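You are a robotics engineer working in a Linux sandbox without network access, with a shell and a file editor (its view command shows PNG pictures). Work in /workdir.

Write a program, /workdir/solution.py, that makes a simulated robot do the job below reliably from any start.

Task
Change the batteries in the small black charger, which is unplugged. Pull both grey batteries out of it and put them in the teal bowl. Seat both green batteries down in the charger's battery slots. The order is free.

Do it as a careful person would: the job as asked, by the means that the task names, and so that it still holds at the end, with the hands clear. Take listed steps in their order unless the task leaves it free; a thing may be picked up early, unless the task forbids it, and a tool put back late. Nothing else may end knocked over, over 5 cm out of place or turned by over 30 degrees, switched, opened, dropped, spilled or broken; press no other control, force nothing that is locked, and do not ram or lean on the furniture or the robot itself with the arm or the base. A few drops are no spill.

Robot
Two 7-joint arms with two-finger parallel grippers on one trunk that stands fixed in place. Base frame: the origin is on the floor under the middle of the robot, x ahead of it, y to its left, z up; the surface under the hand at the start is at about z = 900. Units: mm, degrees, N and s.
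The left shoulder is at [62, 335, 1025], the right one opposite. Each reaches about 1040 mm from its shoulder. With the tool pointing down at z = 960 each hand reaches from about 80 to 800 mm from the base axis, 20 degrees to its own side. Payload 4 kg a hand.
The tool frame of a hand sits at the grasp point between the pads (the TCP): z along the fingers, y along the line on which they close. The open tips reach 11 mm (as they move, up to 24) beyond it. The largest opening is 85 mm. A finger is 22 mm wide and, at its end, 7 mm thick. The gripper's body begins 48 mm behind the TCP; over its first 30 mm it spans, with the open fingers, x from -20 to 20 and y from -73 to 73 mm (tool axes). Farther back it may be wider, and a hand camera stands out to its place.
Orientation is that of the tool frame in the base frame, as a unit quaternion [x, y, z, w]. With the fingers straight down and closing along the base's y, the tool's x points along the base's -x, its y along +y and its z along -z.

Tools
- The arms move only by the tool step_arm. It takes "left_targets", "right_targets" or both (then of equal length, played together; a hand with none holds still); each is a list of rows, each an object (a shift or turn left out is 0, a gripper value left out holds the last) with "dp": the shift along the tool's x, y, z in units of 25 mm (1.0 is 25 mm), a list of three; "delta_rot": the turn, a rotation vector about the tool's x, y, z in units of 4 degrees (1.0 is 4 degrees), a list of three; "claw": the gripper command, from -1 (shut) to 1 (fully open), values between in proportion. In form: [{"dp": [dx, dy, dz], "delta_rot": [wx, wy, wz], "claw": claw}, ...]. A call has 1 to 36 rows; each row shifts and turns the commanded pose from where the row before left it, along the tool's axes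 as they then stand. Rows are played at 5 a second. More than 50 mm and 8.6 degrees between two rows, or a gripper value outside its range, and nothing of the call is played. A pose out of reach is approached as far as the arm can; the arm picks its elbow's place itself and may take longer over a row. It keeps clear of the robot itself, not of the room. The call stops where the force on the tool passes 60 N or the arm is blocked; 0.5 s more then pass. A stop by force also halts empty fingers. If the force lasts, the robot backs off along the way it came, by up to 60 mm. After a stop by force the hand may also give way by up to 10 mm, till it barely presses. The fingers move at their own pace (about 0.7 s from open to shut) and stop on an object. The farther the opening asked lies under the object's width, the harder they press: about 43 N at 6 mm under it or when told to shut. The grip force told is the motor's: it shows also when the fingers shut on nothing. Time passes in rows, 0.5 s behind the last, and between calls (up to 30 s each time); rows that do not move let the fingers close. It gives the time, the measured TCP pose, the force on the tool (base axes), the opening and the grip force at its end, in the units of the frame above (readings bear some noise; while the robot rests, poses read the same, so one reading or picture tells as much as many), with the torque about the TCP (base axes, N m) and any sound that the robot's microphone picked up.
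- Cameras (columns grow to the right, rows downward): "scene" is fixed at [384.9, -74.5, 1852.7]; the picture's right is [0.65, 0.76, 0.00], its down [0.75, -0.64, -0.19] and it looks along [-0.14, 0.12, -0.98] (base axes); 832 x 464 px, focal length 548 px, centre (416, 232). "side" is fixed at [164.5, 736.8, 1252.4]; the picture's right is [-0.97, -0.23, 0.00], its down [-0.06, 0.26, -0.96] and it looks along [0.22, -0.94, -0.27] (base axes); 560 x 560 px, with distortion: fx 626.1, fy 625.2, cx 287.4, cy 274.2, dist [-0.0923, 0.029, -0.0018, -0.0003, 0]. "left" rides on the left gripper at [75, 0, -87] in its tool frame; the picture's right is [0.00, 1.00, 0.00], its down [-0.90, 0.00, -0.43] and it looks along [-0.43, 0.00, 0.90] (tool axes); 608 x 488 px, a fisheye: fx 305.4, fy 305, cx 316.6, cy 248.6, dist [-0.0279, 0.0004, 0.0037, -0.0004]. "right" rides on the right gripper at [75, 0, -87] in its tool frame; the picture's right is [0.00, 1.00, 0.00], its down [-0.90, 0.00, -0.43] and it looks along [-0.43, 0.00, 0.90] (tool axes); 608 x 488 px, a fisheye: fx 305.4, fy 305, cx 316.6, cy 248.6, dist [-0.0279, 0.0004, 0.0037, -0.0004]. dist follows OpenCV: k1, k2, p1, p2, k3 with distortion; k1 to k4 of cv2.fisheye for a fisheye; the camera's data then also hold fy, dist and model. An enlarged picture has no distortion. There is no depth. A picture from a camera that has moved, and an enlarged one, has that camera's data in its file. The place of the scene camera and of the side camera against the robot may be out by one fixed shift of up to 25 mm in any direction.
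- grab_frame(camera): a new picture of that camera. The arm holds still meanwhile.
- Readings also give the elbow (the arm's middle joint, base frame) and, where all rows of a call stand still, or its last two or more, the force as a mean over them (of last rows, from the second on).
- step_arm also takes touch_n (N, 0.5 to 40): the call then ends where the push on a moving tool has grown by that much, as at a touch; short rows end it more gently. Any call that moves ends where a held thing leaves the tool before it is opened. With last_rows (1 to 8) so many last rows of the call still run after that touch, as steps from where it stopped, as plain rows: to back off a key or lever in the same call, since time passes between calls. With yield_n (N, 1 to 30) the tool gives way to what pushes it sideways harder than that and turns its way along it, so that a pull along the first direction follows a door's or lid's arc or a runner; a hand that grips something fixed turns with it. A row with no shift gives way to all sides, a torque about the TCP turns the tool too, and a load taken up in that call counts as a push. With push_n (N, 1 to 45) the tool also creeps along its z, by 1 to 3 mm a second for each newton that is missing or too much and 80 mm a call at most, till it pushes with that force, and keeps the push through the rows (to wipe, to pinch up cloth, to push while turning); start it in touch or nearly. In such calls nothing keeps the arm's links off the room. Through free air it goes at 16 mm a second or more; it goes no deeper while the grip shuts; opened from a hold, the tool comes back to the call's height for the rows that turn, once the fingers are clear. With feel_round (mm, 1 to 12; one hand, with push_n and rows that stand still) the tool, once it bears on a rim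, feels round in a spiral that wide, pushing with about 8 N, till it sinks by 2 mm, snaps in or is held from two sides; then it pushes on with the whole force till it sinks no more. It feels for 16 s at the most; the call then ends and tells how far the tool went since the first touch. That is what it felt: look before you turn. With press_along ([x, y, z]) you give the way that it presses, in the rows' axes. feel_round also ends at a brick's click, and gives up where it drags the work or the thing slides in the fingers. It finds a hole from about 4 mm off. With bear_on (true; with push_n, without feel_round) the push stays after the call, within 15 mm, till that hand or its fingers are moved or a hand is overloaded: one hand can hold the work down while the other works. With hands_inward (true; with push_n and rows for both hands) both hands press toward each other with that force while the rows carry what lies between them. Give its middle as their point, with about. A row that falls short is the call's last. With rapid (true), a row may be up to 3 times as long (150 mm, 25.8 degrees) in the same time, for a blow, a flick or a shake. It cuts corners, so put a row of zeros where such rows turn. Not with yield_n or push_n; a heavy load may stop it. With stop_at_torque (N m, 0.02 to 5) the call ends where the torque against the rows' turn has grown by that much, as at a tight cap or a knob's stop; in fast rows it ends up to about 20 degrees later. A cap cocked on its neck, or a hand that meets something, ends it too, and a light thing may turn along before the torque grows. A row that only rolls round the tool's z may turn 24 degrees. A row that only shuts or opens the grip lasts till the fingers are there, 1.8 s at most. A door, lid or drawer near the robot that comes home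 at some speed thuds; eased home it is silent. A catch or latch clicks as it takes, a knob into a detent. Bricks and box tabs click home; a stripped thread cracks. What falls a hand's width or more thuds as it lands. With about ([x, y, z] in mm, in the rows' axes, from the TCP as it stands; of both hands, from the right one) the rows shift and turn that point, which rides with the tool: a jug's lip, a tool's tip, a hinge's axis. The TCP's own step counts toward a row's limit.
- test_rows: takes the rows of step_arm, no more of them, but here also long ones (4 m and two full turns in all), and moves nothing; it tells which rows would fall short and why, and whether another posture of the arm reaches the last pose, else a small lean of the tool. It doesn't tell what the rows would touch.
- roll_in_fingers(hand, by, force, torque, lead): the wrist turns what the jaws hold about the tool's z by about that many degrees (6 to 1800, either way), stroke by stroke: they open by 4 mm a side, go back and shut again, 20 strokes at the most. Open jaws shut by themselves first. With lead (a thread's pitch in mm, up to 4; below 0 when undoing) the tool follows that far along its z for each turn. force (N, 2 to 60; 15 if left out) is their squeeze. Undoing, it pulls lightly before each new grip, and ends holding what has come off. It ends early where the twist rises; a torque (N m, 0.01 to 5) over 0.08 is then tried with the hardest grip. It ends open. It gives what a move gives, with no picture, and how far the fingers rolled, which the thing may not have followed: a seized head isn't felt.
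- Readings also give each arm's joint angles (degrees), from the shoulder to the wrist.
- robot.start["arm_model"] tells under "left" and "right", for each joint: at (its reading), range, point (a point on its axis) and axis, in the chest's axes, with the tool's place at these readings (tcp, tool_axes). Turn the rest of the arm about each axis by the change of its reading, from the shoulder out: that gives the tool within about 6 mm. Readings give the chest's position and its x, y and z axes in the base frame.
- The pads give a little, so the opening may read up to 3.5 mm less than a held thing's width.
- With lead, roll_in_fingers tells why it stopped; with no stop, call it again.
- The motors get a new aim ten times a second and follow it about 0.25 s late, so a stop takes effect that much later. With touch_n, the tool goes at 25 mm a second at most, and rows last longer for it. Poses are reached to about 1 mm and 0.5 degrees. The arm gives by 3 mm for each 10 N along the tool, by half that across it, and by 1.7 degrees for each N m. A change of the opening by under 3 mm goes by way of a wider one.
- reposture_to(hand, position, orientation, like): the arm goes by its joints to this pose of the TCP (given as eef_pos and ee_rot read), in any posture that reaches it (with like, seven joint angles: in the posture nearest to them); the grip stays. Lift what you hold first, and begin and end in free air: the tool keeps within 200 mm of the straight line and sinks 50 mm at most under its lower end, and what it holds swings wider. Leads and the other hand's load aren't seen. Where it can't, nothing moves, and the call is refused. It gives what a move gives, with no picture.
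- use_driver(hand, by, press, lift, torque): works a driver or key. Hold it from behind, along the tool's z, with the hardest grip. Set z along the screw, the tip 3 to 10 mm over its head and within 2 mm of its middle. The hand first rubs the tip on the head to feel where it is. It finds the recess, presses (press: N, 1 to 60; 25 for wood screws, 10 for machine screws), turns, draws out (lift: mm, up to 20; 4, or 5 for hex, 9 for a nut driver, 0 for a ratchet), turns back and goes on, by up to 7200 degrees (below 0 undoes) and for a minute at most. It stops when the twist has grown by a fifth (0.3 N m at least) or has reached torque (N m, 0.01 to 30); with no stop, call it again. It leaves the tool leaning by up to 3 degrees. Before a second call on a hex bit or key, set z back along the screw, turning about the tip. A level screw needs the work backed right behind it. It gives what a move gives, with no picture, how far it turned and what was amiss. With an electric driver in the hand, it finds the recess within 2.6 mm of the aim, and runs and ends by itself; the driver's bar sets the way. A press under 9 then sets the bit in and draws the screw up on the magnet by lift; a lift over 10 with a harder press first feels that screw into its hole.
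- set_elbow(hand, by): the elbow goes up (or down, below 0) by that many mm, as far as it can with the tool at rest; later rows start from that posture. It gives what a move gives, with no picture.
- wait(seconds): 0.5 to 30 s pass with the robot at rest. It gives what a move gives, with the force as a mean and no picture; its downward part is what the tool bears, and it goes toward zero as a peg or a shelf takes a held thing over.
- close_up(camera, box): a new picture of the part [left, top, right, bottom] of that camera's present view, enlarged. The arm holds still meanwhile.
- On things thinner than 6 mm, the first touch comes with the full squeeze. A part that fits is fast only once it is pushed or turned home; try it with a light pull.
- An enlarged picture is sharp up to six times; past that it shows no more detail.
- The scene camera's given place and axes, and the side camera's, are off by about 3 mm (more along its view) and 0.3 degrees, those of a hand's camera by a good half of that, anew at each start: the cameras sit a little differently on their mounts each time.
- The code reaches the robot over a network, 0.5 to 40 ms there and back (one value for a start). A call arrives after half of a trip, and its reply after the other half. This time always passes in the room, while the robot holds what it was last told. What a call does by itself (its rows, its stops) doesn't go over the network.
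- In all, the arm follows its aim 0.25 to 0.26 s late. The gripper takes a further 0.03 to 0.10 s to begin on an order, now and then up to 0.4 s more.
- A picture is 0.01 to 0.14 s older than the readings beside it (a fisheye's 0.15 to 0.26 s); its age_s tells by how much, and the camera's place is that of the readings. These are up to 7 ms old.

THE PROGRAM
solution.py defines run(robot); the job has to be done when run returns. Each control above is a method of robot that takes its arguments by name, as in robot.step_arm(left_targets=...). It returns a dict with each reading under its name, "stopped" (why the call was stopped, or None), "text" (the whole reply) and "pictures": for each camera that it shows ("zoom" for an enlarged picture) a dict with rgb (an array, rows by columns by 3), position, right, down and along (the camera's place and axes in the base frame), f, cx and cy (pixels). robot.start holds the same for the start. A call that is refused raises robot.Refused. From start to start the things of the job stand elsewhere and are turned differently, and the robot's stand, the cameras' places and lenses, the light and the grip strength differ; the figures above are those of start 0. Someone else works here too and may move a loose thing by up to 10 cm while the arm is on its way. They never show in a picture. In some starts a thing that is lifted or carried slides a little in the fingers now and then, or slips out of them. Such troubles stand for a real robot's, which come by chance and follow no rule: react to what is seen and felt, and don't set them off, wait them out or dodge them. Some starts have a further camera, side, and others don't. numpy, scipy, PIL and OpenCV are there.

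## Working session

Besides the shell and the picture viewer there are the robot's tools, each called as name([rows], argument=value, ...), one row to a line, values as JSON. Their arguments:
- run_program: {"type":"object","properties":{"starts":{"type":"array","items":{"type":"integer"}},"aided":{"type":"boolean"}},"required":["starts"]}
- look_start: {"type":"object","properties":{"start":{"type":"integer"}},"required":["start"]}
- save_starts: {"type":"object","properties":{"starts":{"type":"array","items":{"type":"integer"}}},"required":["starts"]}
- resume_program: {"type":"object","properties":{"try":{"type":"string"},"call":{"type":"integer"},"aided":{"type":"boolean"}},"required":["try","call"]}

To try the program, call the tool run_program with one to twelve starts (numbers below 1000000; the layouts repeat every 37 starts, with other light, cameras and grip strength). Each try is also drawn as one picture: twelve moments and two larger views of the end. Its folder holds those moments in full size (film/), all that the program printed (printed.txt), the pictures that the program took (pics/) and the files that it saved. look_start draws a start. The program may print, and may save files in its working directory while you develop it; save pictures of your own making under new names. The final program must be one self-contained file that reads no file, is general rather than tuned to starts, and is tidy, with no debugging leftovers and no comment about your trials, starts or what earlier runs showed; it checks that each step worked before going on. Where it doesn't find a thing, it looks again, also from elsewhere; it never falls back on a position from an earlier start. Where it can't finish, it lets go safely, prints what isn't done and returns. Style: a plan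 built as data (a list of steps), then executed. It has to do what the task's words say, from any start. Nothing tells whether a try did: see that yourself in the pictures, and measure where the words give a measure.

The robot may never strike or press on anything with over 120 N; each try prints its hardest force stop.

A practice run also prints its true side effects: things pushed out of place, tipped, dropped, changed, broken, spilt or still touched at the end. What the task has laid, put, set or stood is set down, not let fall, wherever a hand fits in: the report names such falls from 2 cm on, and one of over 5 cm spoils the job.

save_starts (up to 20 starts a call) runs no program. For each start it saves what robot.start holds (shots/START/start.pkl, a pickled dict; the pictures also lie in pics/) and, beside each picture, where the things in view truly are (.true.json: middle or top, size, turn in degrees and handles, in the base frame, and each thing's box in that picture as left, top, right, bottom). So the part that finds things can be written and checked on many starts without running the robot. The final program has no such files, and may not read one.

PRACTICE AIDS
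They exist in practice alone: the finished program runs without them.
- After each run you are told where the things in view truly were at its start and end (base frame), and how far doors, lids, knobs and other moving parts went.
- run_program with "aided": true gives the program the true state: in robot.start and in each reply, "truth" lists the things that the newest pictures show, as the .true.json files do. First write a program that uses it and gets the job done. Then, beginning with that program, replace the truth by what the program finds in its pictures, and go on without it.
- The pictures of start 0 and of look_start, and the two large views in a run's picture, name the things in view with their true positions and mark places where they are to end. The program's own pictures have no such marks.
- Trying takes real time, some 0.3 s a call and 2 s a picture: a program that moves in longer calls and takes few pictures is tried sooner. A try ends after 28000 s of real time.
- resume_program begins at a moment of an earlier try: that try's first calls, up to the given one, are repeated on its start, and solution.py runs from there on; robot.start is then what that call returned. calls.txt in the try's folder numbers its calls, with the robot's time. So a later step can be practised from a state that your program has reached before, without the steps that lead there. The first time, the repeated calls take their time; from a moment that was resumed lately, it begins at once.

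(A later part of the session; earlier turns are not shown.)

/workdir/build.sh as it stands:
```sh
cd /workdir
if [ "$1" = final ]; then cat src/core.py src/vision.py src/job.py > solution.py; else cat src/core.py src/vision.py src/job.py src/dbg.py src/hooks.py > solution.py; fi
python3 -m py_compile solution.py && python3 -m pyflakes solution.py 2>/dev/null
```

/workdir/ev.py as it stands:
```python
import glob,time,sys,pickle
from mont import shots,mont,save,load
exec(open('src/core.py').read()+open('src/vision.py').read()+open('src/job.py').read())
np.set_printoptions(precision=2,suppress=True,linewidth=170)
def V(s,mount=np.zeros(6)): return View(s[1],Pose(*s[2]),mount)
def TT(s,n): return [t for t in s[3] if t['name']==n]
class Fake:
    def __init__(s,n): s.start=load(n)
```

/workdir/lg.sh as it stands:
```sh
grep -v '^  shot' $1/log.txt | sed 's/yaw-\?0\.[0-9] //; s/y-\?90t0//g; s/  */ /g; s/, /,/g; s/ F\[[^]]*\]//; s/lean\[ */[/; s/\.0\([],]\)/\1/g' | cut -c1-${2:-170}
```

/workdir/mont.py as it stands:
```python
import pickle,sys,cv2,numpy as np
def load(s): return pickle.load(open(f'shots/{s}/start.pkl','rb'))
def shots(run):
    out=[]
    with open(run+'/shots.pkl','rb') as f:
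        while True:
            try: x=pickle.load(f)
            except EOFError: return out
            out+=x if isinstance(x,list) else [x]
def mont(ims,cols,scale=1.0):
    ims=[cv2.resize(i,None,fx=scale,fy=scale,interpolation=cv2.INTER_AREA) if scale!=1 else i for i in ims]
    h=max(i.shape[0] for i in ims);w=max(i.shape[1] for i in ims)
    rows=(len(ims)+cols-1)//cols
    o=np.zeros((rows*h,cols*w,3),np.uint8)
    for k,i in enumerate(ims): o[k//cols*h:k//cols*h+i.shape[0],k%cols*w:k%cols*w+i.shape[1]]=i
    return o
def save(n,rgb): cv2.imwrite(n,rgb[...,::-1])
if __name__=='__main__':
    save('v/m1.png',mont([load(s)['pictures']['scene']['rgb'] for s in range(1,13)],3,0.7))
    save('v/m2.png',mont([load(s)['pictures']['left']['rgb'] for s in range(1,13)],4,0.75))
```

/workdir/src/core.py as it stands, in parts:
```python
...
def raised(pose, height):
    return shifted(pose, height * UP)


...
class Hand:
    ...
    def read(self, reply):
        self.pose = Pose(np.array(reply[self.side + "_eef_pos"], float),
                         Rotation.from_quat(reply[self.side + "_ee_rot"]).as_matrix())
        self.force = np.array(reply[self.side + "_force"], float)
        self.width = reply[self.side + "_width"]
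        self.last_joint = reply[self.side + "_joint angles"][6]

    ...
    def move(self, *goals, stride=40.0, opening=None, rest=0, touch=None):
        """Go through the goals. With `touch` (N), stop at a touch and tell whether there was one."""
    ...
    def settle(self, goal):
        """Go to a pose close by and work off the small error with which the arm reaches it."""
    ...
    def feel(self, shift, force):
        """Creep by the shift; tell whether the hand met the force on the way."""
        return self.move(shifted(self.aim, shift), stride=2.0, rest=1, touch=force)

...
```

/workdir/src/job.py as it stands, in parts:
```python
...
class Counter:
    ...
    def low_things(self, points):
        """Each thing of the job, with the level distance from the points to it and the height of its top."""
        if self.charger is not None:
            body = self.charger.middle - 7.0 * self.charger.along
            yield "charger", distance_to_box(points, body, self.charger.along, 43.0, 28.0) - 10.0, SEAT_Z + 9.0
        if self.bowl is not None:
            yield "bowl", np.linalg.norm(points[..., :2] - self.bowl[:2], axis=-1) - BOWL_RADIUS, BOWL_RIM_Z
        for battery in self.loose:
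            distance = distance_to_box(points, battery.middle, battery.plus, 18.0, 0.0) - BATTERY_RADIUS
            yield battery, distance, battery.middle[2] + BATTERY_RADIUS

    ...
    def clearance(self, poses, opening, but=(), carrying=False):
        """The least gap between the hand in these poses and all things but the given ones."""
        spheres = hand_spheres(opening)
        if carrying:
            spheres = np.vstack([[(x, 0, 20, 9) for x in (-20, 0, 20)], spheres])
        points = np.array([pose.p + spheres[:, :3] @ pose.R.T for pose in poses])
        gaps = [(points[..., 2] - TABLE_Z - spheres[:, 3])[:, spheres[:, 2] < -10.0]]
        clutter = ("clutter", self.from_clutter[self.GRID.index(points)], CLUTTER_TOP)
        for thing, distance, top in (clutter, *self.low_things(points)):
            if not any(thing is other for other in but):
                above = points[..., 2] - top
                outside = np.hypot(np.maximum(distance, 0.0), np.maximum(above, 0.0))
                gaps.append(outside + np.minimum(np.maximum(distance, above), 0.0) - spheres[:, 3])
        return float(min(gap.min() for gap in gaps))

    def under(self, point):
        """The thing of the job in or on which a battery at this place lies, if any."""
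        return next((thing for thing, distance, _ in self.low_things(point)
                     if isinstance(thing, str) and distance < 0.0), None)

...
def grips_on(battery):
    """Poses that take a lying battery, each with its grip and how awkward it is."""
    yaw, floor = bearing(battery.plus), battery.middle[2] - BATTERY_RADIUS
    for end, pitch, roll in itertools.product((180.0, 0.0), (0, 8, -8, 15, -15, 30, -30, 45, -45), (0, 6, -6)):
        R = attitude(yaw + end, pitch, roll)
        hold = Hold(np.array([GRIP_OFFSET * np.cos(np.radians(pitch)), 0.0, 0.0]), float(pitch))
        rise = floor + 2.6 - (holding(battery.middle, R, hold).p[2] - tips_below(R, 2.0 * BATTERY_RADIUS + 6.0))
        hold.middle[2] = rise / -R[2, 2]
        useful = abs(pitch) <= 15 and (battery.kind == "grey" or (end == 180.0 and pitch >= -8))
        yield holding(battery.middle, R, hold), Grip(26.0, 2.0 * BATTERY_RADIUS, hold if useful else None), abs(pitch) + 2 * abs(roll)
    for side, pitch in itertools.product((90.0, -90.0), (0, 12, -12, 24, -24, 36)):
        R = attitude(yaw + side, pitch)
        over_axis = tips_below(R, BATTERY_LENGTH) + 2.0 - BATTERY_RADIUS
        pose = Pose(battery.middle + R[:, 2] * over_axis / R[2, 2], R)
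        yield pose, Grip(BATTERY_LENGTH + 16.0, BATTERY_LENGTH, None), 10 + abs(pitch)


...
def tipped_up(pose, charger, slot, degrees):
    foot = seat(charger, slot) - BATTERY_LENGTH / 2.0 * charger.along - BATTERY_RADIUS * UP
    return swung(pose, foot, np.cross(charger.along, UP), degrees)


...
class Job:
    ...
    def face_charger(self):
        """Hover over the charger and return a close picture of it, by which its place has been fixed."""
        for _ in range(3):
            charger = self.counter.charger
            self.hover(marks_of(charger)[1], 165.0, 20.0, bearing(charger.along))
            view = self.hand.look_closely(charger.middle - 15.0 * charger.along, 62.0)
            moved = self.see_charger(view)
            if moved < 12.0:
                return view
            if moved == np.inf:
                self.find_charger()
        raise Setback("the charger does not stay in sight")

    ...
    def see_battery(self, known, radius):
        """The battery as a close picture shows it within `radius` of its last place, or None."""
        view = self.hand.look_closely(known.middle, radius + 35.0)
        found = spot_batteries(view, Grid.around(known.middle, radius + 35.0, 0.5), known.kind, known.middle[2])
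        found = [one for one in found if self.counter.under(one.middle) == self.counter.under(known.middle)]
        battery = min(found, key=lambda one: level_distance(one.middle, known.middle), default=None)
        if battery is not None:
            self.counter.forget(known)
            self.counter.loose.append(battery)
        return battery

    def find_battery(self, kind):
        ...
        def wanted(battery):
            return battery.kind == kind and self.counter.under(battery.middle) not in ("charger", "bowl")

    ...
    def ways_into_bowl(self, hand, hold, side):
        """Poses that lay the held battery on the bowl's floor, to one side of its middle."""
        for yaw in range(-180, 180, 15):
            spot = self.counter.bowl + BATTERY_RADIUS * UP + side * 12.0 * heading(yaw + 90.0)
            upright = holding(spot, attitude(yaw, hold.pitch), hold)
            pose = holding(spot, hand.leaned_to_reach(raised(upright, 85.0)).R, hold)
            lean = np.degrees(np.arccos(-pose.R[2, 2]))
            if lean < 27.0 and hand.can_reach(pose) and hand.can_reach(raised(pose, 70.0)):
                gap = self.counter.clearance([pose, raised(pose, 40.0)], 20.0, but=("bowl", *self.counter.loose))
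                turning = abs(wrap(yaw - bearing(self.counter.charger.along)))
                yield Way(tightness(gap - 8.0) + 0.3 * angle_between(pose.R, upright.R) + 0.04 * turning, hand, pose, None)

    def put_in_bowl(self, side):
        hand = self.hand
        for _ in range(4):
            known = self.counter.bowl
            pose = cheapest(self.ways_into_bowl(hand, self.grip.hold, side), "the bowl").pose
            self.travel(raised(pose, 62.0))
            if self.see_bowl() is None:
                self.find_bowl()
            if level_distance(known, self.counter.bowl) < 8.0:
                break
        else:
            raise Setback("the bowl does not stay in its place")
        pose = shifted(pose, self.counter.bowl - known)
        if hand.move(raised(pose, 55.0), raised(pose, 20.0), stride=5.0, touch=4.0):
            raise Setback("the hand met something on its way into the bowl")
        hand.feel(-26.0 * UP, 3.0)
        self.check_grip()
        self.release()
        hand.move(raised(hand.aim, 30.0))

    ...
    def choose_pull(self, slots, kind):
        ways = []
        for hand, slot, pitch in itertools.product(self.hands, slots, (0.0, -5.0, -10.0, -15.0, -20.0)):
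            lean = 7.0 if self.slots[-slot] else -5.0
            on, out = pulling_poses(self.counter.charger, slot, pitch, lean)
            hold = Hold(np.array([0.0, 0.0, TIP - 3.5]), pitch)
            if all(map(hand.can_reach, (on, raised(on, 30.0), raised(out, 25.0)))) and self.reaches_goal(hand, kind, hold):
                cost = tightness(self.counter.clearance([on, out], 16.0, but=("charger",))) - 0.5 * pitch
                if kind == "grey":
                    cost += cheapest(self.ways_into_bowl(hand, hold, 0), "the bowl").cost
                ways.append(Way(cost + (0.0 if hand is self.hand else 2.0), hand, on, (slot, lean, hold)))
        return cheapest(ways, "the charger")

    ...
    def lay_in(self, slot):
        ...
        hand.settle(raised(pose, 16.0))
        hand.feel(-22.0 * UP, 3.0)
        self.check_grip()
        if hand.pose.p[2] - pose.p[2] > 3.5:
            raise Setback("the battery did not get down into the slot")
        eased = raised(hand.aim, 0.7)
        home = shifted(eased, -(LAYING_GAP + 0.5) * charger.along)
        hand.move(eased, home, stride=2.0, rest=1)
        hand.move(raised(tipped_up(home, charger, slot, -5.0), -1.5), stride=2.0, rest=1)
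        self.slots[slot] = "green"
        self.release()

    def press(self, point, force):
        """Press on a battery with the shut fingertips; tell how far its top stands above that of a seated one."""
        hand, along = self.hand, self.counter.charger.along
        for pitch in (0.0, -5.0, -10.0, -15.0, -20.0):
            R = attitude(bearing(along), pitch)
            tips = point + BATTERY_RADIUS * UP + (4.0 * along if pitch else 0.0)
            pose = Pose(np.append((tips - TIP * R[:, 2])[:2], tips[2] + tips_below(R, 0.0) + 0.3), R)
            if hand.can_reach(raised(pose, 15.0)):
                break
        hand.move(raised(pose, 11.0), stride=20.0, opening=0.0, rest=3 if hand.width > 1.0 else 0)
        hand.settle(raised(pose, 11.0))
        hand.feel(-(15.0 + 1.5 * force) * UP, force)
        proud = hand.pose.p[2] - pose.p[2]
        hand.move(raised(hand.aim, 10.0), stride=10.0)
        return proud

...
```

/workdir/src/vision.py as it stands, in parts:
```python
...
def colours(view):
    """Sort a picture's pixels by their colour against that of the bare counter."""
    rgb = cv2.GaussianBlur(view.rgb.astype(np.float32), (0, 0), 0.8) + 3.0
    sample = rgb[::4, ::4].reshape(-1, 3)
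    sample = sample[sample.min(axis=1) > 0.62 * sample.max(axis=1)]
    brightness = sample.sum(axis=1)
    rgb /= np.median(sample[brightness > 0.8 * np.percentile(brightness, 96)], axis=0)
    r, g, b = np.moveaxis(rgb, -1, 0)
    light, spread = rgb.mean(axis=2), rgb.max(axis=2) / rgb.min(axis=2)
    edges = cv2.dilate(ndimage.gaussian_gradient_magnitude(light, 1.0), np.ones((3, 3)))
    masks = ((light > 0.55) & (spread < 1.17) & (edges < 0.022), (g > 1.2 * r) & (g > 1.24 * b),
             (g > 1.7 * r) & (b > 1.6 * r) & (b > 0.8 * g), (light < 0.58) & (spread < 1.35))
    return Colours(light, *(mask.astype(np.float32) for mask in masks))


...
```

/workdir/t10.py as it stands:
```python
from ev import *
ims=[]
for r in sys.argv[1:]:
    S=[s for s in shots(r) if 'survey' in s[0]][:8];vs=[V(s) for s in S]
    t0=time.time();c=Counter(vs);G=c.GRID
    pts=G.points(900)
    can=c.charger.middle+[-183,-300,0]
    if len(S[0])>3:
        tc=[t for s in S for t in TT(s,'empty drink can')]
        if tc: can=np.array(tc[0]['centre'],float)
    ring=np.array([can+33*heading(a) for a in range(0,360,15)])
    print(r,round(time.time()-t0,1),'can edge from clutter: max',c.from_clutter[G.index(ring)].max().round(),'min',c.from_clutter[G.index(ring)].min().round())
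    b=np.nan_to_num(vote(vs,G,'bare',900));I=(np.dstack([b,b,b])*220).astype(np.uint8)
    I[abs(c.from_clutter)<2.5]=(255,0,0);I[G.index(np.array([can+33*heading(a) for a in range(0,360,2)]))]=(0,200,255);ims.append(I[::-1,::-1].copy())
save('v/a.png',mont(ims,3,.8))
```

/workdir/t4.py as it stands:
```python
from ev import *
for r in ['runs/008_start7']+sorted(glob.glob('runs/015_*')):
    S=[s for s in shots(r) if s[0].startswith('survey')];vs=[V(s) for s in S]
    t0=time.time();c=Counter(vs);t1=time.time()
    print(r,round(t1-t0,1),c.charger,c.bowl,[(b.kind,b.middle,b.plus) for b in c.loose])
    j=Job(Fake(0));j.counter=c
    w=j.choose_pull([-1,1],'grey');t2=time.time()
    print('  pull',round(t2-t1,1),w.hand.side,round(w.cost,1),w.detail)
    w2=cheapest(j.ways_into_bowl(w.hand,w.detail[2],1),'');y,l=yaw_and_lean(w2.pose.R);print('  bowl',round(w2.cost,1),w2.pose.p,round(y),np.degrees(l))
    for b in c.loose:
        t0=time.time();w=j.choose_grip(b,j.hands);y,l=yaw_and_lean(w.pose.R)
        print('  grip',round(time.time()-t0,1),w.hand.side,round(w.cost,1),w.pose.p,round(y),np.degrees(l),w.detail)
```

View /workdir/v/a.png

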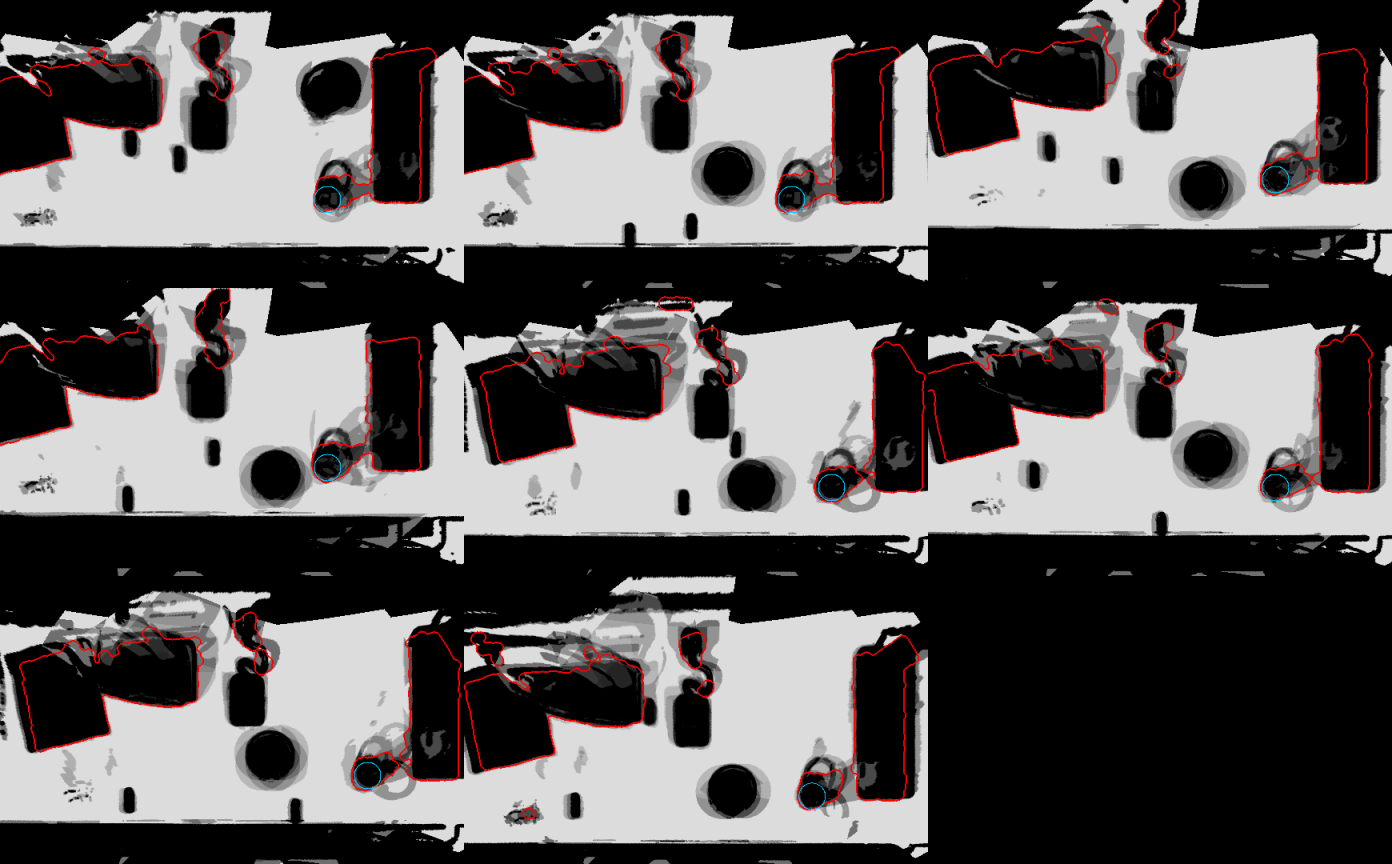

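```bash
cd /workdir && python3 - <<'E'
s=open('src/vision.py').read()
s=s.replace('''    edges = cv2.dilate(ndimage.gaussian_gradient_magnitude(light, 1.0), np.ones((3, 3)))
    masks = ((light > 0.55) & (spread < 1.17) & (edges < 0.022), (g''','''    edges = cv2.dilate(ndimage.gaussian_gradient_magnitude(light, 1.0), np.ones((3, 3))) > 0.022
    patterned = edges & (cv2.erode(light, np.ones((11, 11))) > 0.4)
    masks = ((light > 0.55) & (spread < 1.17) & ~patterned, (g''')
open('src/vision.py','w').write(s)
s=open('src/job.py').read()
s=s.replace('yield "charger", dist','yield self.charger, dist').replace('yield "bowl", np','yield self.bowl, np')
s=s.replace('''        """The thing of the job in or on which a battery at this place lies, if any."""
        return next((thing for thing, distance, _ in self.low_things(point)
                     if isinstance(thing, str) and distance < 0.0), None)''','''        """The charger or the bowl, if a battery at this place lies in or on it."""
        return next((thing for thing, distance, _ in self.low_things(point)
                     if not isinstance(thing, Battery) and distance < 0.0), None)''')
s=s.replace('self.counter.under(one.middle) == self.counter.under(known.middle)','self.counter.under(one.middle) is self.counter.under(known.middle)')
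s=s.replace('self.counter.under(battery.middle) not in ("charger", "bowl")','self.counter.under(battery.middle) is None')
s=s.replace('but=("bowl", *self.counter.loose)','but=(self.counter.bowl, *self.counter.loose)').replace('but=("charger",)','but=(self.counter.charger,)')
s=s.replace('clutter = ("clutter", self.from','clutter = (self, self.from')
s=s.replace("rise = floor + 2.6 -","rise = floor + 3.6 -")
s=s.replace("hand.move(raised(tipped_up(home, charger, slot, -5.0), -1.5), stride=2.0, rest=1)","hand.move(raised(tipped_up(home, charger, slot, -5.0), -0.5), stride=2.0, rest=1)")
s=s.replace("""        hand.settle(raised(pose, 11.0))
        hand.feel(-(15.0""","""        hand.feel(-(15.0""")
open('src/job.py','w').write(s)
s=open('src/core.py').read()
s=s.replace("for _ in range(4):\n            error = goal.p - self.pose.p\n            if np.abs(error[:2]).max() < 0.5 and abs(error[2]) < 1.2","for _ in range(3):\n            error = goal.p - self.pose.p\n            if np.abs(error[:2]).max() < 0.7 and abs(error[2]) < 1.5")
open('src/core.py','w').write(s)
E
python3 t10.py runs/018_* runs/015_start{45,49,51,53,59} runs/008_start7 2>/dev/null; python3 t4.py | grep -v "^runs" | cut -c1-100
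```

```text
runs/018_start40 8.5 can edge from clutter: max 6.0 min -30.0
runs/018_start61 7.8 can edge from clutter: max 8.0 min -29.0
runs/015_start45 8.6 can edge from clutter: max 2.0 min -29.0
runs/015_start49 8.4 can edge from clutter: max 2.0 min -29.0
runs/015_start51 8.8 can edge from clutter: max -2.0 min -30.0
runs/015_start53 8.4 can edge from clutter: max 6.0 min -30.0
runs/015_start59 7.9 can edge from clutter: max 2.0 min -30.0
runs/008_start7 6.5 can edge from clutter: max 6.0 min -24.0
  pull 0.5 left 2.2 (-1, 7.0, Hold(middle=array([ 0. ,  0. , 20.5]), pitch=0.0))
  bowl 0.2 [344.  -60.  931.5] 0 [ 0. -0.  0.]
  grip 0.1 left 77.2 [553.29 126.72 924.17] 85 [23.93 -1.88  0.  ] Grip(opening=66.0, width=50.0, ho
  grip 0.1 left 3.0 [315.54 320.32 927.47] -179 [ 0. -0.  0.] Grip(opening=26.0, width=14.0, hold=Ho
  pull 0.3 right 2.1 (-1, 7.0, Hold(middle=array([ 0. ,  0. , 20.5]), pitch=0.0))
  bowl 0.1 [416.  -80.  931.5] 0 [ 0. -0.  0.]
  grip 0.2 left 3.0 [460.91 132.91 927.47] 178 [ 0. -0.  0.] Grip(opening=26.0, width=14.0, hold=Hol
  grip 0.1 left 5.4 [517.76 293.6  928.25] -180 [ 0.01 -8.    0.  ] Grip(opening=26.0, width=14.0, h
  pull 0.3 left 4.7 (1, 7.0, Hold(middle=array([ 0. ,  0. , 20.5]), pitch=-5.0))
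  bowl 0.2 [408.21 -76.   931.42] 0 [ 0. -5.  0.]
  grip 0.2 left 3.0 [481.01  64.59 927.47] 178 [ 0. -0.  0.] Grip(opening=26.0, width=14.0, hold=Hol
  grip 0.1 left 3.0 [363.09 279.78 927.47] 179 [ 0. -0.  0.] Grip(opening=26.0, width=14.0, hold=Hol
  pull 0.6 right 4.5 (-1, 7.0, Hold(middle=array([ 0. ,  0. , 20.5]), pitch=-5.0))
  bowl 0.0 [ 386.21 -108.    931.42] 0 [ 0. -5.  0.]
  grip 0.2 left 3.0 [355.68  48.62 927.47] 177 [ 0. -0.  0.] Grip(opening=26.0, width=14.0, hold=Hol
  grip 0.1 left 7.5 [494.91 -82.11 928.6 ] 179 [ -0.25 -15.     0.  ] Grip(opening=26.0, width=14.0,
  pull 0.4 right 2.1 (-1, 7.0, Hold(middle=array([ 0. ,  0. , 20.5]), pitch=0.0))
  bowl 0.1 [460.  -86.  931.5] 0 [ 0. -0.  0.]
  grip 0.1 left 3.0 [420.64 335.08 927.47] 179 [ 0. -0.  0.] Grip(opening=26.0, width=14.0, hold=Hol
  grip 0.1 left 3.0 [300.77  15.77 927.47] 179 [ 0. -0.  0.] Grip(opening=26.0, width=14.0, hold=Hol
  pull 0.4 right 4.6 (-1, 7.0, Hold(middle=array([ 0. ,  0. , 20.5]), pitch=-5.0))
  bowl 0.1 [428.21 -66.   931.42] 0 [ 0. -5.  0.]
  grip 0.2 left 3.0 [332.17 275.08 927.47] 180 [ 0. -0.  0.] Grip(opening=26.0, width=14.0, hold=Hol
  grip 0.2 left 3.0 [ 305.31 -139.06  927.47] 180 [ 0. -0.  0.] Grip(opening=26.0, width=14.0, hold=
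  pull 0.4 left 2.2 (-1, 7.0, Hold(middle=array([ 0. ,  0. , 20.5]), pitch=0.0))
  bowl 0.2 [448.  -48.  931.5] 0 [ 0. -0.  0.]
  grip 0.1 left 3.0 [304.08 183.91 927.47] 180 [ 0. -0.  0.] Grip(opening=26.0, width=14.0, hold=Hol
  grip 0.1 left 3.0 [327.27  29.58 927.47] 179 [ 0. -0.  0.] Grip(opening=26.0, width=14.0, hold=Hol
```

View /workdir/v/a.png

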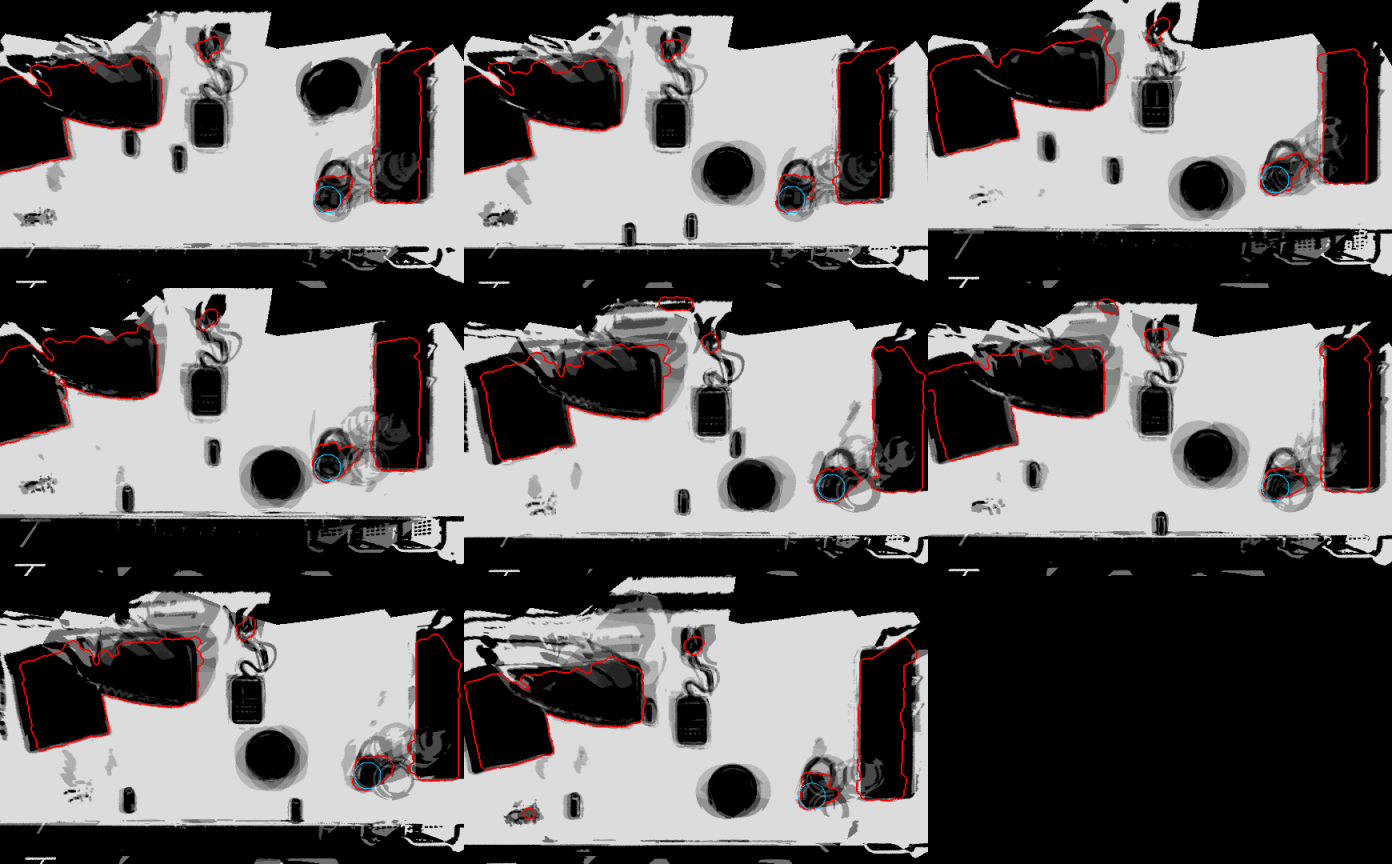

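```bash
cd /workdir && sh build.sh; python3 t7.py runs/015_start61 2>&1 | tail -2; cat > brief.sh <<'E'
for r in "$@"; do echo "== $r"; grep -E "^(DBG|END|Not done|Traceback|getting|[a-z].*: |.*Error)|heard|held thing|fit_mount|greys_in" $r/log.txt | cut -c1-170 | sed 's/\.0\([],]\)/\1/g'; done
E
```

```text
   left 16 [ 270.  420. 1150.] 50 [-0.  0.] 0.0
92
```

run_program(starts=[44,66,41,77], aided=true)

```text
start 44: the program ran to its end; ended at 262 s after 157 calls; force stops 0; side effects: none; picture: runs/019_start44/film.png
truly, at the start (base frame, mm): spent battery middle [537.0, 18.0, 932.0], turned 90.0 degrees; teal baby bowl middle [347.0, -69.0, 921.0], turned 128.0 degrees; spent battery middle [537.0, 42.0, 932.0], turned 90.0 degrees; rechargeable battery middle [324.0, 322.0, 907.0], turned 90.0 degrees; battery charger bay top [537.0, 30.0, 921.0], turned -90.0 degrees; rechargeable battery middle [558.0, 136.0, 907.0], turned 90.0 degrees; empty drink can middle [350.0, -270.0, 957.0], turned 90.0 degrees; iron heat dial middle [590.0, 285.0, 979.0], turned to 0.0 degrees (shut 0.0, open 270.0); battery charger middle [530.0, 30.0, 916.0], turned -90.0 degrees; battery charger right contact spring middle [565.0, 17.0, 928.0], slid to 0.9 (shut 0.0, open 4.0); battery charger left contact spring middle [565.0, 43.0, 928.0], slid to 0.9 (shut 0.0, open 4.0); iron middle [590.0, 300.0, 976.0], turned -90.0 degrees; battery charger cord middle [624.0, 14.0, 922.0]; can crusher lever middle [538.0, -450.0, 1153.0], turned to 50.0 degrees (shut -8.0, open 50.0); battery charger plug middle [710.0, 30.0, 921.0], turned -90.0 degrees; face flannel middle [554.0, 499.0, 901.0]
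truly, at the end (base frame, mm): spent battery middle [347.0, -87.0, 911.0], turned 90.0 degrees; teal baby bowl middle [347.0, -69.0, 921.0], turned 127.0 degrees; spent battery middle [348.0, -57.0, 911.0], turned 90.0 degrees; rechargeable battery middle [537.0, 15.0, 931.0], turned -89.0 degrees; battery charger bay top [538.0, 26.0, 921.0], turned -89.0 degrees; rechargeable battery middle [537.0, 39.0, 931.0], turned -89.0 degrees; empty drink can middle [350.0, -270.0, 957.0], turned 90.0 degrees; can crusher lever middle [538.0, -450.0, 1153.0], turned to 50.0 degrees (shut -8.0, open 50.0); iron heat dial middle [590.0, 285.0, 979.0], turned to 0.0 degrees (shut 0.0, open 270.0); face flannel middle [554.0, 499.0, 901.0]; iron middle [590.0, 300.0, 976.0], turned -90.0 degrees; dog unit drawer middle [441.0, -321.0, 756.0], slid to 0.0 (shut 0.0, open 400.0)
truly, parts that move: iron heat dial turns from 0 (shut) to 270 (open) degrees: 0 at the start, 0 to 0 on the way, 0 at the end; battery charger right contact spring slides from 0 (shut) to 4 (open) mm: 0.9 at the start, -0 to 1.4 on the way, 1.4 at the end; battery charger left contact spring slides from 0 (shut) to 4 (open) mm: 0.9 at the start, -0 to 1.4 on the way, 1.4 at the end; can crusher lever turns from -8 (shut) to 50 (open) degrees: 50 at the start, 50 to 50 on the way, 50 at the end; dog unit drawer slides from 0 (shut) to 400 (open) mm: 0 at the start, 0 to 0 on the way, 0 at the end

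start 66: the program ran to its end; ended at 256 s after 154 calls; force stops 0; side effects: none; picture: runs/019_start66/film.png
truly, at the start (base frame, mm): spent battery middle [587.0, -32.0, 932.0], turned 90.0 degrees; teal baby bowl middle [351.0, -152.0, 921.0], turned 175.0 degrees; spent battery middle [587.0, -8.0, 932.0], turned 90.0 degrees; rechargeable battery middle [318.0, 137.0, 907.0], turned 90.0 degrees; battery charger bay top [587.0, -20.0, 921.0], turned -90.0 degrees; rechargeable battery middle [630.0, 54.0, 907.0], turned 90.0 degrees; empty drink can middle [400.0, -320.0, 957.0], turned 90.0 degrees; iron heat dial middle [640.0, 235.0, 979.0], turned to 0.0 degrees (shut 0.0, open 270.0); battery charger middle [580.0, -20.0, 916.0], turned -90.0 degrees; battery charger right contact spring middle [615.0, -33.0, 928.0], slid to 0.9 (shut 0.0, open 4.0); battery charger left contact spring middle [615.0, -7.0, 928.0], slid to 0.9 (shut 0.0, open 4.0); iron middle [640.0, 250.0, 976.0], turned -90.0 degrees; battery charger cord middle [674.0, -36.0, 922.0]; can crusher lever middle [588.0, -500.0, 1153.0], turned to 50.0 degrees (shut -8.0, open 50.0); nappy unit top drawer middle [492.0, 204.0, 758.0], slid to 0.0 (shut 0.0, open 400.0)
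truly, at the end (base frame, mm): spent battery middle [348.0, -165.0, 911.0], turned 90.0 degrees; teal baby bowl middle [351.0, -152.0, 921.0], turned 174.0 degrees; spent battery middle [350.0, -138.0, 911.0], turned 89.0 degrees; rechargeable battery middle [588.0, -29.0, 931.0], turned -90.0 degrees; battery charger bay top [588.0, -19.0, 921.0], turned -90.0 degrees; rechargeable battery middle [588.0, -1.0, 931.0], turned -90.0 degrees; empty drink can middle [400.0, -320.0, 957.0], turned 90.0 degrees; can crusher lever middle [588.0, -500.0, 1153.0], turned to 50.0 degrees (shut -8.0, open 50.0); hand brush middle [360.0, 810.0, 939.0], turned -90.0 degrees; face flannel middle [604.0, 449.0, 901.0]; iron heat dial middle [640.0, 235.0, 979.0], turned to 0.0 degrees (shut 0.0, open 270.0)
truly, parts that move: iron heat dial turns from 0 (shut) to 270 (open) degrees: 0 at the start, 0 to 0 on the way, 0 at the end; battery charger right contact spring slides from 0 (shut) to 4 (open) mm: 0.9 at the start, -0 to 1.4 on the way, 1.4 at the end; battery charger left contact spring slides from 0 (shut) to 4 (open) mm: 0.9 at the start, -0 to 1.4 on the way, 1.4 at the end; can crusher lever turns from -8 (shut) to 50 (open) degrees: 50 at the start, 50 to 50 on the way, 50 at the end; nappy unit top drawer slides from 0 (shut) to 400 (open) mm: 0 at the start, 0 to 0 on the way, 0 at the end; dog unit drawer slides from 0 (shut) to 400 (open) mm: 0 at the start, 0 to 0 on the way, 0 at the end; nappy unit second drawer slides from 0 (shut) to 400 (open) mm: 0 at the start, 0 to 0 on the way, 0 at the end

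start 41: the program ran to its end; ended at 344 s after 214 calls; force stops 0; side effects: none; picture: runs/019_start41/film.png
truly, at the start (base frame, mm): spent battery middle [537.0, 18.0, 932.0], turned 90.0 degrees; teal baby bowl middle [580.0, -117.0, 921.0], turned 43.0 degrees; spent battery middle [536.0, 42.0, 932.0], turned 90.0 degrees; rechargeable battery middle [438.0, 203.0, 907.0], turned 90.0 degrees; battery charger bay top [537.0, 30.0, 921.0], turned -90.0 degrees; rechargeable battery middle [517.0, 131.0, 907.0], turned 90.0 degrees; empty drink can middle [350.0, -270.0, 957.0], turned 90.0 degrees; iron heat dial middle [590.0, 285.0, 979.0], turned to 0.0 degrees (shut 0.0, open 270.0); iron middle [590.0, 300.0, 976.0], turned -90.0 degrees; battery charger middle [530.0, 30.0, 916.0], turned -90.0 degrees; battery charger right contact spring middle [565.0, 17.0, 928.0], slid to 0.9 (shut 0.0, open 4.0); battery charger left contact spring middle [565.0, 43.0, 928.0], slid to 0.9 (shut 0.0, open 4.0); can crusher lever middle [538.0, -450.0, 1153.0], turned to 50.0 degrees (shut -8.0, open 50.0); battery charger cord middle [624.0, 14.0, 922.0]; face flannel middle [553.0, 499.0, 901.0]
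truly, at the end (base frame, mm): spent battery middle [578.0, -135.0, 911.0], turned 89.0 degrees; teal baby bowl middle [580.0, -117.0, 921.0], turned 43.0 degrees; spent battery middle [579.0, -108.0, 911.0], turned 90.0 degrees; rechargeable battery middle [539.0, 17.0, 931.0], turned -89.0 degrees; battery charger bay top [539.0, 28.0, 921.0], turned -89.0 degrees; rechargeable battery middle [539.0, 41.0, 931.0], turned -89.0 degrees; empty drink can middle [350.0, -270.0, 957.0], turned 90.0 degrees; can crusher lever middle [538.0, -450.0, 1153.0], turned to 50.0 degrees (shut -8.0, open 50.0); face flannel middle [553.0, 499.0, 901.0]; iron heat dial middle [590.0, 285.0, 979.0], turned to 0.0 degrees (shut 0.0, open 270.0); iron middle [590.0, 300.0, 976.0], turned -90.0 degrees; dog unit drawer middle [441.0, -321.0, 756.0], slid to 0.0 (shut 0.0, open 400.0)
truly, parts that move: iron heat dial turns from 0 (shut) to 270 (open) degrees: 0 at the start, 0 to 0 on the way, 0 at the end; battery charger right contact spring slides from 0 (shut) to 4 (open) mm: 0.9 at the start, -0 to 1.4 on the way, 1.4 at the end; battery charger left contact spring slides from 0 (shut) to 4 (open) mm: 0.9 at the start, -0 to 1.4 on the way, 1.4 at the end; can crusher lever turns from -8 (shut) to 50 (open) degrees: 50 at the start, 50 to 50 on the way, 50 at the end; nappy unit top drawer slides from 0 (shut) to 400 (open) mm: 0 at the start, 0 to 0 on the way, 0 at the end; dog unit drawer slides from 0 (shut) to 400 (open) mm: 0 at the start, 0 to 0 on the way, 0 at the end

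start 77: the program ran to its end; ended at 313 s after 176 calls; force stops 0; side effects: none; picture: runs/019_start77/film.png
truly, at the start (base frame, mm): spent battery middle [587.0, 68.0, 932.0], turned 90.0 degrees; teal baby bowl middle [646.0, -205.0, 921.0], turned -165.0 degrees; spent battery middle [587.0, 92.0, 932.0], turned 90.0 degrees; rechargeable battery middle [497.0, 154.0, 907.0], turned 90.0 degrees; battery charger bay top [587.0, 80.0, 921.0], turned -90.0 degrees; rechargeable battery middle [537.0, 273.0, 907.0], turned 90.0 degrees; empty drink can middle [400.0, -220.0, 957.0], turned 90.0 degrees; battery charger middle [580.0, 80.0, 916.0], turned -90.0 degrees; battery charger right contact spring middle [615.0, 67.0, 928.0], slid to 0.9 (shut 0.0, open 4.0); battery charger left contact spring middle [615.0, 93.0, 928.0], slid to 0.9 (shut 0.0, open 4.0); can crusher lever middle [588.0, -400.0, 1153.0], turned to 50.0 degrees (shut -8.0, open 50.0); battery charger cord middle [674.0, 64.0, 922.0]; iron heat dial middle [640.0, 335.0, 979.0], turned to 0.0 degrees (shut 0.0, open 270.0); iron middle [640.0, 350.0, 976.0], turned -90.0 degrees; dog unit drawer middle [491.0, -271.0, 756.0], slid to 0.0 (shut 0.0, open 400.0)
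truly, at the end (base frame, mm): spent battery middle [638.0, -223.0, 911.0], turned 68.0 degrees; teal baby bowl middle [645.0, -204.0, 921.0], turned -165.0 degrees; spent battery middle [649.0, -192.0, 911.0], turned 75.0 degrees; rechargeable battery middle [588.0, 98.0, 931.0], turned -91.0 degrees; battery charger bay top [588.0, 80.0, 921.0], turned -91.0 degrees; rechargeable battery middle [587.0, 70.0, 931.0], turned -91.0 degrees; empty drink can middle [400.0, -220.0, 957.0], turned 90.0 degrees; can crusher lever middle [588.0, -400.0, 1153.0], turned to 50.0 degrees (shut -8.0, open 50.0); iron heat dial middle [640.0, 335.0, 979.0], turned to 0.0 degrees (shut 0.0, open 270.0); face flannel middle [604.0, 549.0, 901.0]; iron middle [640.0, 350.0, 976.0], turned -90.0 degrees
truly, parts that move: battery charger right contact spring slides from 0 (shut) to 4 (open) mm: 0.9 at the start, -0 to 1.4 on the way, 1.4 at the end; battery charger left contact spring slides from 0 (shut) to 4 (open) mm: 0.9 at the start, -0 to 1.4 on the way, 1.4 at the end; can crusher lever turns from -8 (shut) to 50 (open) degrees: 50 at the start, 50 to 50 on the way, 50 at the end; iron heat dial turns from 0 (shut) to 270 (open) degrees: 0 at the start, 0 to 0 on the way, 0 at the end; dog unit drawer slides from 0 (shut) to 400 (open) mm: 0 at the start, 0 to 0 on the way, 0 at the end; nappy unit top drawer slides from 0 (shut) to 400 (open) mm: 0 at the start, 0 to 0 on the way, 0 at the end; nappy unit second drawer slides from 0 (shut) to 400 (open) mm: 0 at the start, 0 to 0 on the way, 0 at the end
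```

```bash
cd /workdir && sh brief.sh runs/019_*; sh lg.sh runs/019_start66 200 | sed 's/J\[[^]]*\]//' | awk '/spot_held/{n++} n==2||n==4{print} /DBG press/{if(n==2)n=2}' | grep -v "^>" | awk 'NR<13 || (NR>22 && NR<42)'
```

```text
== runs/019_start41
> fit_mount ([-0.02, -0.43, 4.94, -0.04, -0.06, -0.02],0.29)
> greys_in_bowl 1.94
> fit_mount ([-0.13, 0.78, 3.39, -0.14, 0.15, -0.05],0.24)
seat a green battery in the left slot: the battery does not lie well between the fingers
seat a green battery in the left slot: the battery does not lie well between the fingers
DBG press 0.8 -0.8 -0.7
seat a green battery in the right slot: the pictures do not agree on the battery's plus end
DBG press 0.2 -0.7 -0.6
> greys_in_bowl 1.97
END calls 214 shots 66 cpu 42 t 344.2
== runs/019_start44
> fit_mount ([0.98, 1.37, 1.14, -0.01, 0.01, -0.02],0.10)
> greys_in_bowl 2.74
> fit_mount ([-0.41, -0.15, 2.15, 0.02, 0.07, 0.06],0.20)
DBG press -0.8 -0.6 -0.7
DBG press 0.4 -0.5 -0.5
> greys_in_bowl 2.71
END calls 157 shots 43 cpu 24 t 262.0
== runs/019_start66
> fit_mount ([-1.01, 0.71, -0.02, -0.07, 0.1, -0.01],0.22)
> greys_in_bowl 2.48
DBG press 0.2 -0.9 -0.7
> fit_mount ([0.64, -1, 3.85, 0.14, 0.06, 0],0.19)
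DBG press 2.3 -0.8 -0.8
> greys_in_bowl 2.47
END calls 154 shots 43 cpu 23 t 256.2
== runs/019_start77
> fit_mount ([-1.42, -0.92, 3.36, 0.06, -0, -0.03],0.14)
> greys_in_bowl 1.92
> fit_mount ([-0.7, -1.85, 2.1, 0.07, -0.06, 0.05],0.16)
DBG press -2.1 -0.7 -0.6
seat a green battery in the right slot: the green battery has moved
seat a green battery in the right slot: the green battery has moved
seat a green battery in the right slot: the green battery has moved
DBG press 1.1 -0.8 -0.8
> greys_in_bowl 1.94
END calls 176 shots 49 cpu 26 t 313.0
 #96 t163.8 r n13 [589.4,-3.3,957.9] [-0.2 -14.1] w14.0  TOUCH | gr(591,-3,936)y-159t85
 #97 t165.4 r n5 [584.9,-2.8,958.2] [-0.1 -14.1] w14.0  | ch(580,-17,916) gr(586,-3,937)y-159t85
 #98 t166.7 r n4 [588,-3.5,957] [-0.2 -9.3] w14.0  | ch(581,-17,916) gr(587,-4,936)y-150t85
 #99 t168.2 r n4 [586.9,-3.6,956] [-0.2 -9.4] w17.6  | ch(581,-15,916) gr(587,-3,935)y-132t79
 #100 t169.7 r n5 [583.5,-3.1,979.6] [-0.2 -9.4] w17.6  
 #101 t171.0 r n4 [606.6,-15.5,996.4] [0.1 0. ] w17.6  
 #103 t173.0 r n5 [594.4,-2.8,973.4] [0.1 -0. ] w0.1  
 #104 t176.1 r n19 [595,-1.7,961.1] [0.1 -0.1] w0.1  TOUCH | Sl1.4 ch(581,-15,916)y-91t0 gr(588,-3,931)y-91t75
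 #105 t177.0 r n2 [595.1,-0.4,972.1] [0.2 -0.2] w0.1  
 #106 t178.1 r n2 [573.2,-1.2,972.5] [0. 0.2] w0.1  
 #107 t180.7 r n14 [574.3,-0.6,961.3] [0. 0.2] w0.1  TOUCH 
 #108 t181.7 r n2 [573.9,-0.6,971.1] [0.1 0.2] w0.1  
 #125 t209.8 l n9 [315.4,136.5,927.7] yaw-180.0 [0.2 -0. ] w26.0  
 #126 t211.6 l n4 [315.4,136.5,927.9] yaw-180.0 [0.1 -0. ] w14.0  | gr(318,137,907)y90t1
 #127 t213.1 l n5 [314.9,136.4,952.7] yaw-179.9 [0.1 0. ] w14.0  | gr(318,136,932)y90t1
 #128 t219.0 l n27 [588.7,-26.2,1004.6] [5.1 -15.1] w14.0  | gr(591,-24,984)y-89t16
 #132 t222.5 l n2 [589.6,-28.7,973.7] [5. -13.7] w14.0  | gr(592,-27,953)y-89t15
 #133 t223.4 l n2 [590,-28.5,974.8] [5. -13.8] w14.0  | gr(592,-27,954)y-89t15
 #134 t226.4 l n13 [590.4,-29.2,957.7] [4.8 -14. ] w14.0  TOUCH | gr(593,-28,937)y-89t15
 #135 t227.9 l n5 [584.6,-28.7,958.6] [4.7 -13.6] w14.0  | gr(587,-27,938)y-89t15
 #136 t229.3 l n4 [587.9,-28.7,956.6] [5.1 -8.7] w14.0  | ch(582,-15,916)y-91t0 gr(588,-27,936)y-90t11 gr(589,-3,931)y-91t75
 #137 t230.8 l n4 [588,-28.7,956.2] [5.1 -8.7] w17.6  | ch(582,-19,916) gr(588,-1,931)y-90t77 gr(588,-28,935)y-88t12
 #138 t232.3 l n5 [584.5,-30.9,980] [5.1 -8.7] w17.6  | gr(588,-28,935)y-88t11
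 #139 t233.6 l n4 [608.6,-13.3,997.1] [0.3 0.3] w17.6  
 #141 t235.6 l n5 [595.9,-26.5,974.1] [0.3 0.3] w0.0  
 #142 t238.8 l n19 [596.1,-28.4,961.2] [-0.2 -0.1] w0.0  TOUCH | Sr1.4 ch(582,-18,916) gr(588,-29,931)y-90t15
 #143 t239.7 l n2 [596.4,-26.7,970.8] [0.2 0.5] w0.0  | gr(588,-29,931)y-90t14
 #144 t240.6 l n2 [575.3,-25.3,973.7] [0.2 0.3] w0.0  
 #145 t243.2 l n14 [575.1,-26,961.2] [0.1 0.2] w0.0  TOUCH | gr(588,-29,931)y-90t15
 #146 t244.1 l n2 [575.3,-25.7,972.1] [0.1 0.2] w0.0  
DBG press 2.3 -0.8 -0.8
```

```bash
cd /workdir && cat > pick.py <<'E'
# pick.py out cols scale  run:idx,idx ...   (idx may be a tag substring)
import sys
from mont import *
ims=[]
for a in sys.argv[3:]:
    r,ix=a.split(':');S=shots('runs/'+r)
    for k in ix.split(','):
        for i in ([int(k)] if k.isdigit() else [i for i,s in enumerate(S) if k in s[0]]):
            im=S[i][1]['rgb'].copy();cv2.putText(im,f'{r[4:]}:{i}',(5,30),0,1,(255,0,0),2);ims.append(im)
save('v/a.png',mont(ims,int(sys.argv[1]),float(sys.argv[2])))
E
grep -n -B3 "^seat" runs/019_start41/log.txt runs/019_start77/log.txt | grep -v "#[0-9]* t" | cut -c15-150
```

```text
41/log.txt-109-  shot 30 fill_slot lay_in
41/log.txt-110-> see_charger ([536.16, 28.19, 931.0],[1.0, 0.01, -0.0])
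41/log.txt-111-> spot_held None
41/log.txt:112:seat a green battery in the left slot: the battery does not lie well between the fingers

41/log.txt-149-  shot 41 fill_slot lay_in
41/log.txt-150-> see_charger ([535.59, 27.86, 931.0],[1.0, 0.01, -0.0])
41/log.txt-151-> spot_held None
41/log.txt:152:seat a green battery in the left slot: the battery does not lie well between the fingers

41/log.txt-222-  shot 57 take see_battery
41/log.txt-223-> see_battery (green,[459.23, -79.21, 907.0],[-1.0, -0.04, 0.0])
41/log.txt:224:seat a green battery in the right slot: the pictures do not agree on the battery's plus end

77/log.txt-141-  shot 34 take see_battery
77/log.txt-142-> see_battery None
77/log.txt:143:seat a green battery in the right slot: the green battery has moved

77/log.txt-152-  shot 36 take see_battery
77/log.txt-153-> see_battery None
77/log.txt:154:seat a green battery in the right slot: the green battery has moved

77/log.txt-163-  shot 38 take see_battery
77/log.txt-164-> see_battery None
77/log.txt:165:seat a green battery in the right slot: the green battery has moved
```

```bash
cd /workdir && python3 pick.py 4 0.5 019_start41:30,41,56,57 019_start77:33,34,38,40 019_start44:count_greys 019_start66:count_greys
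```

```text
(no output)
```

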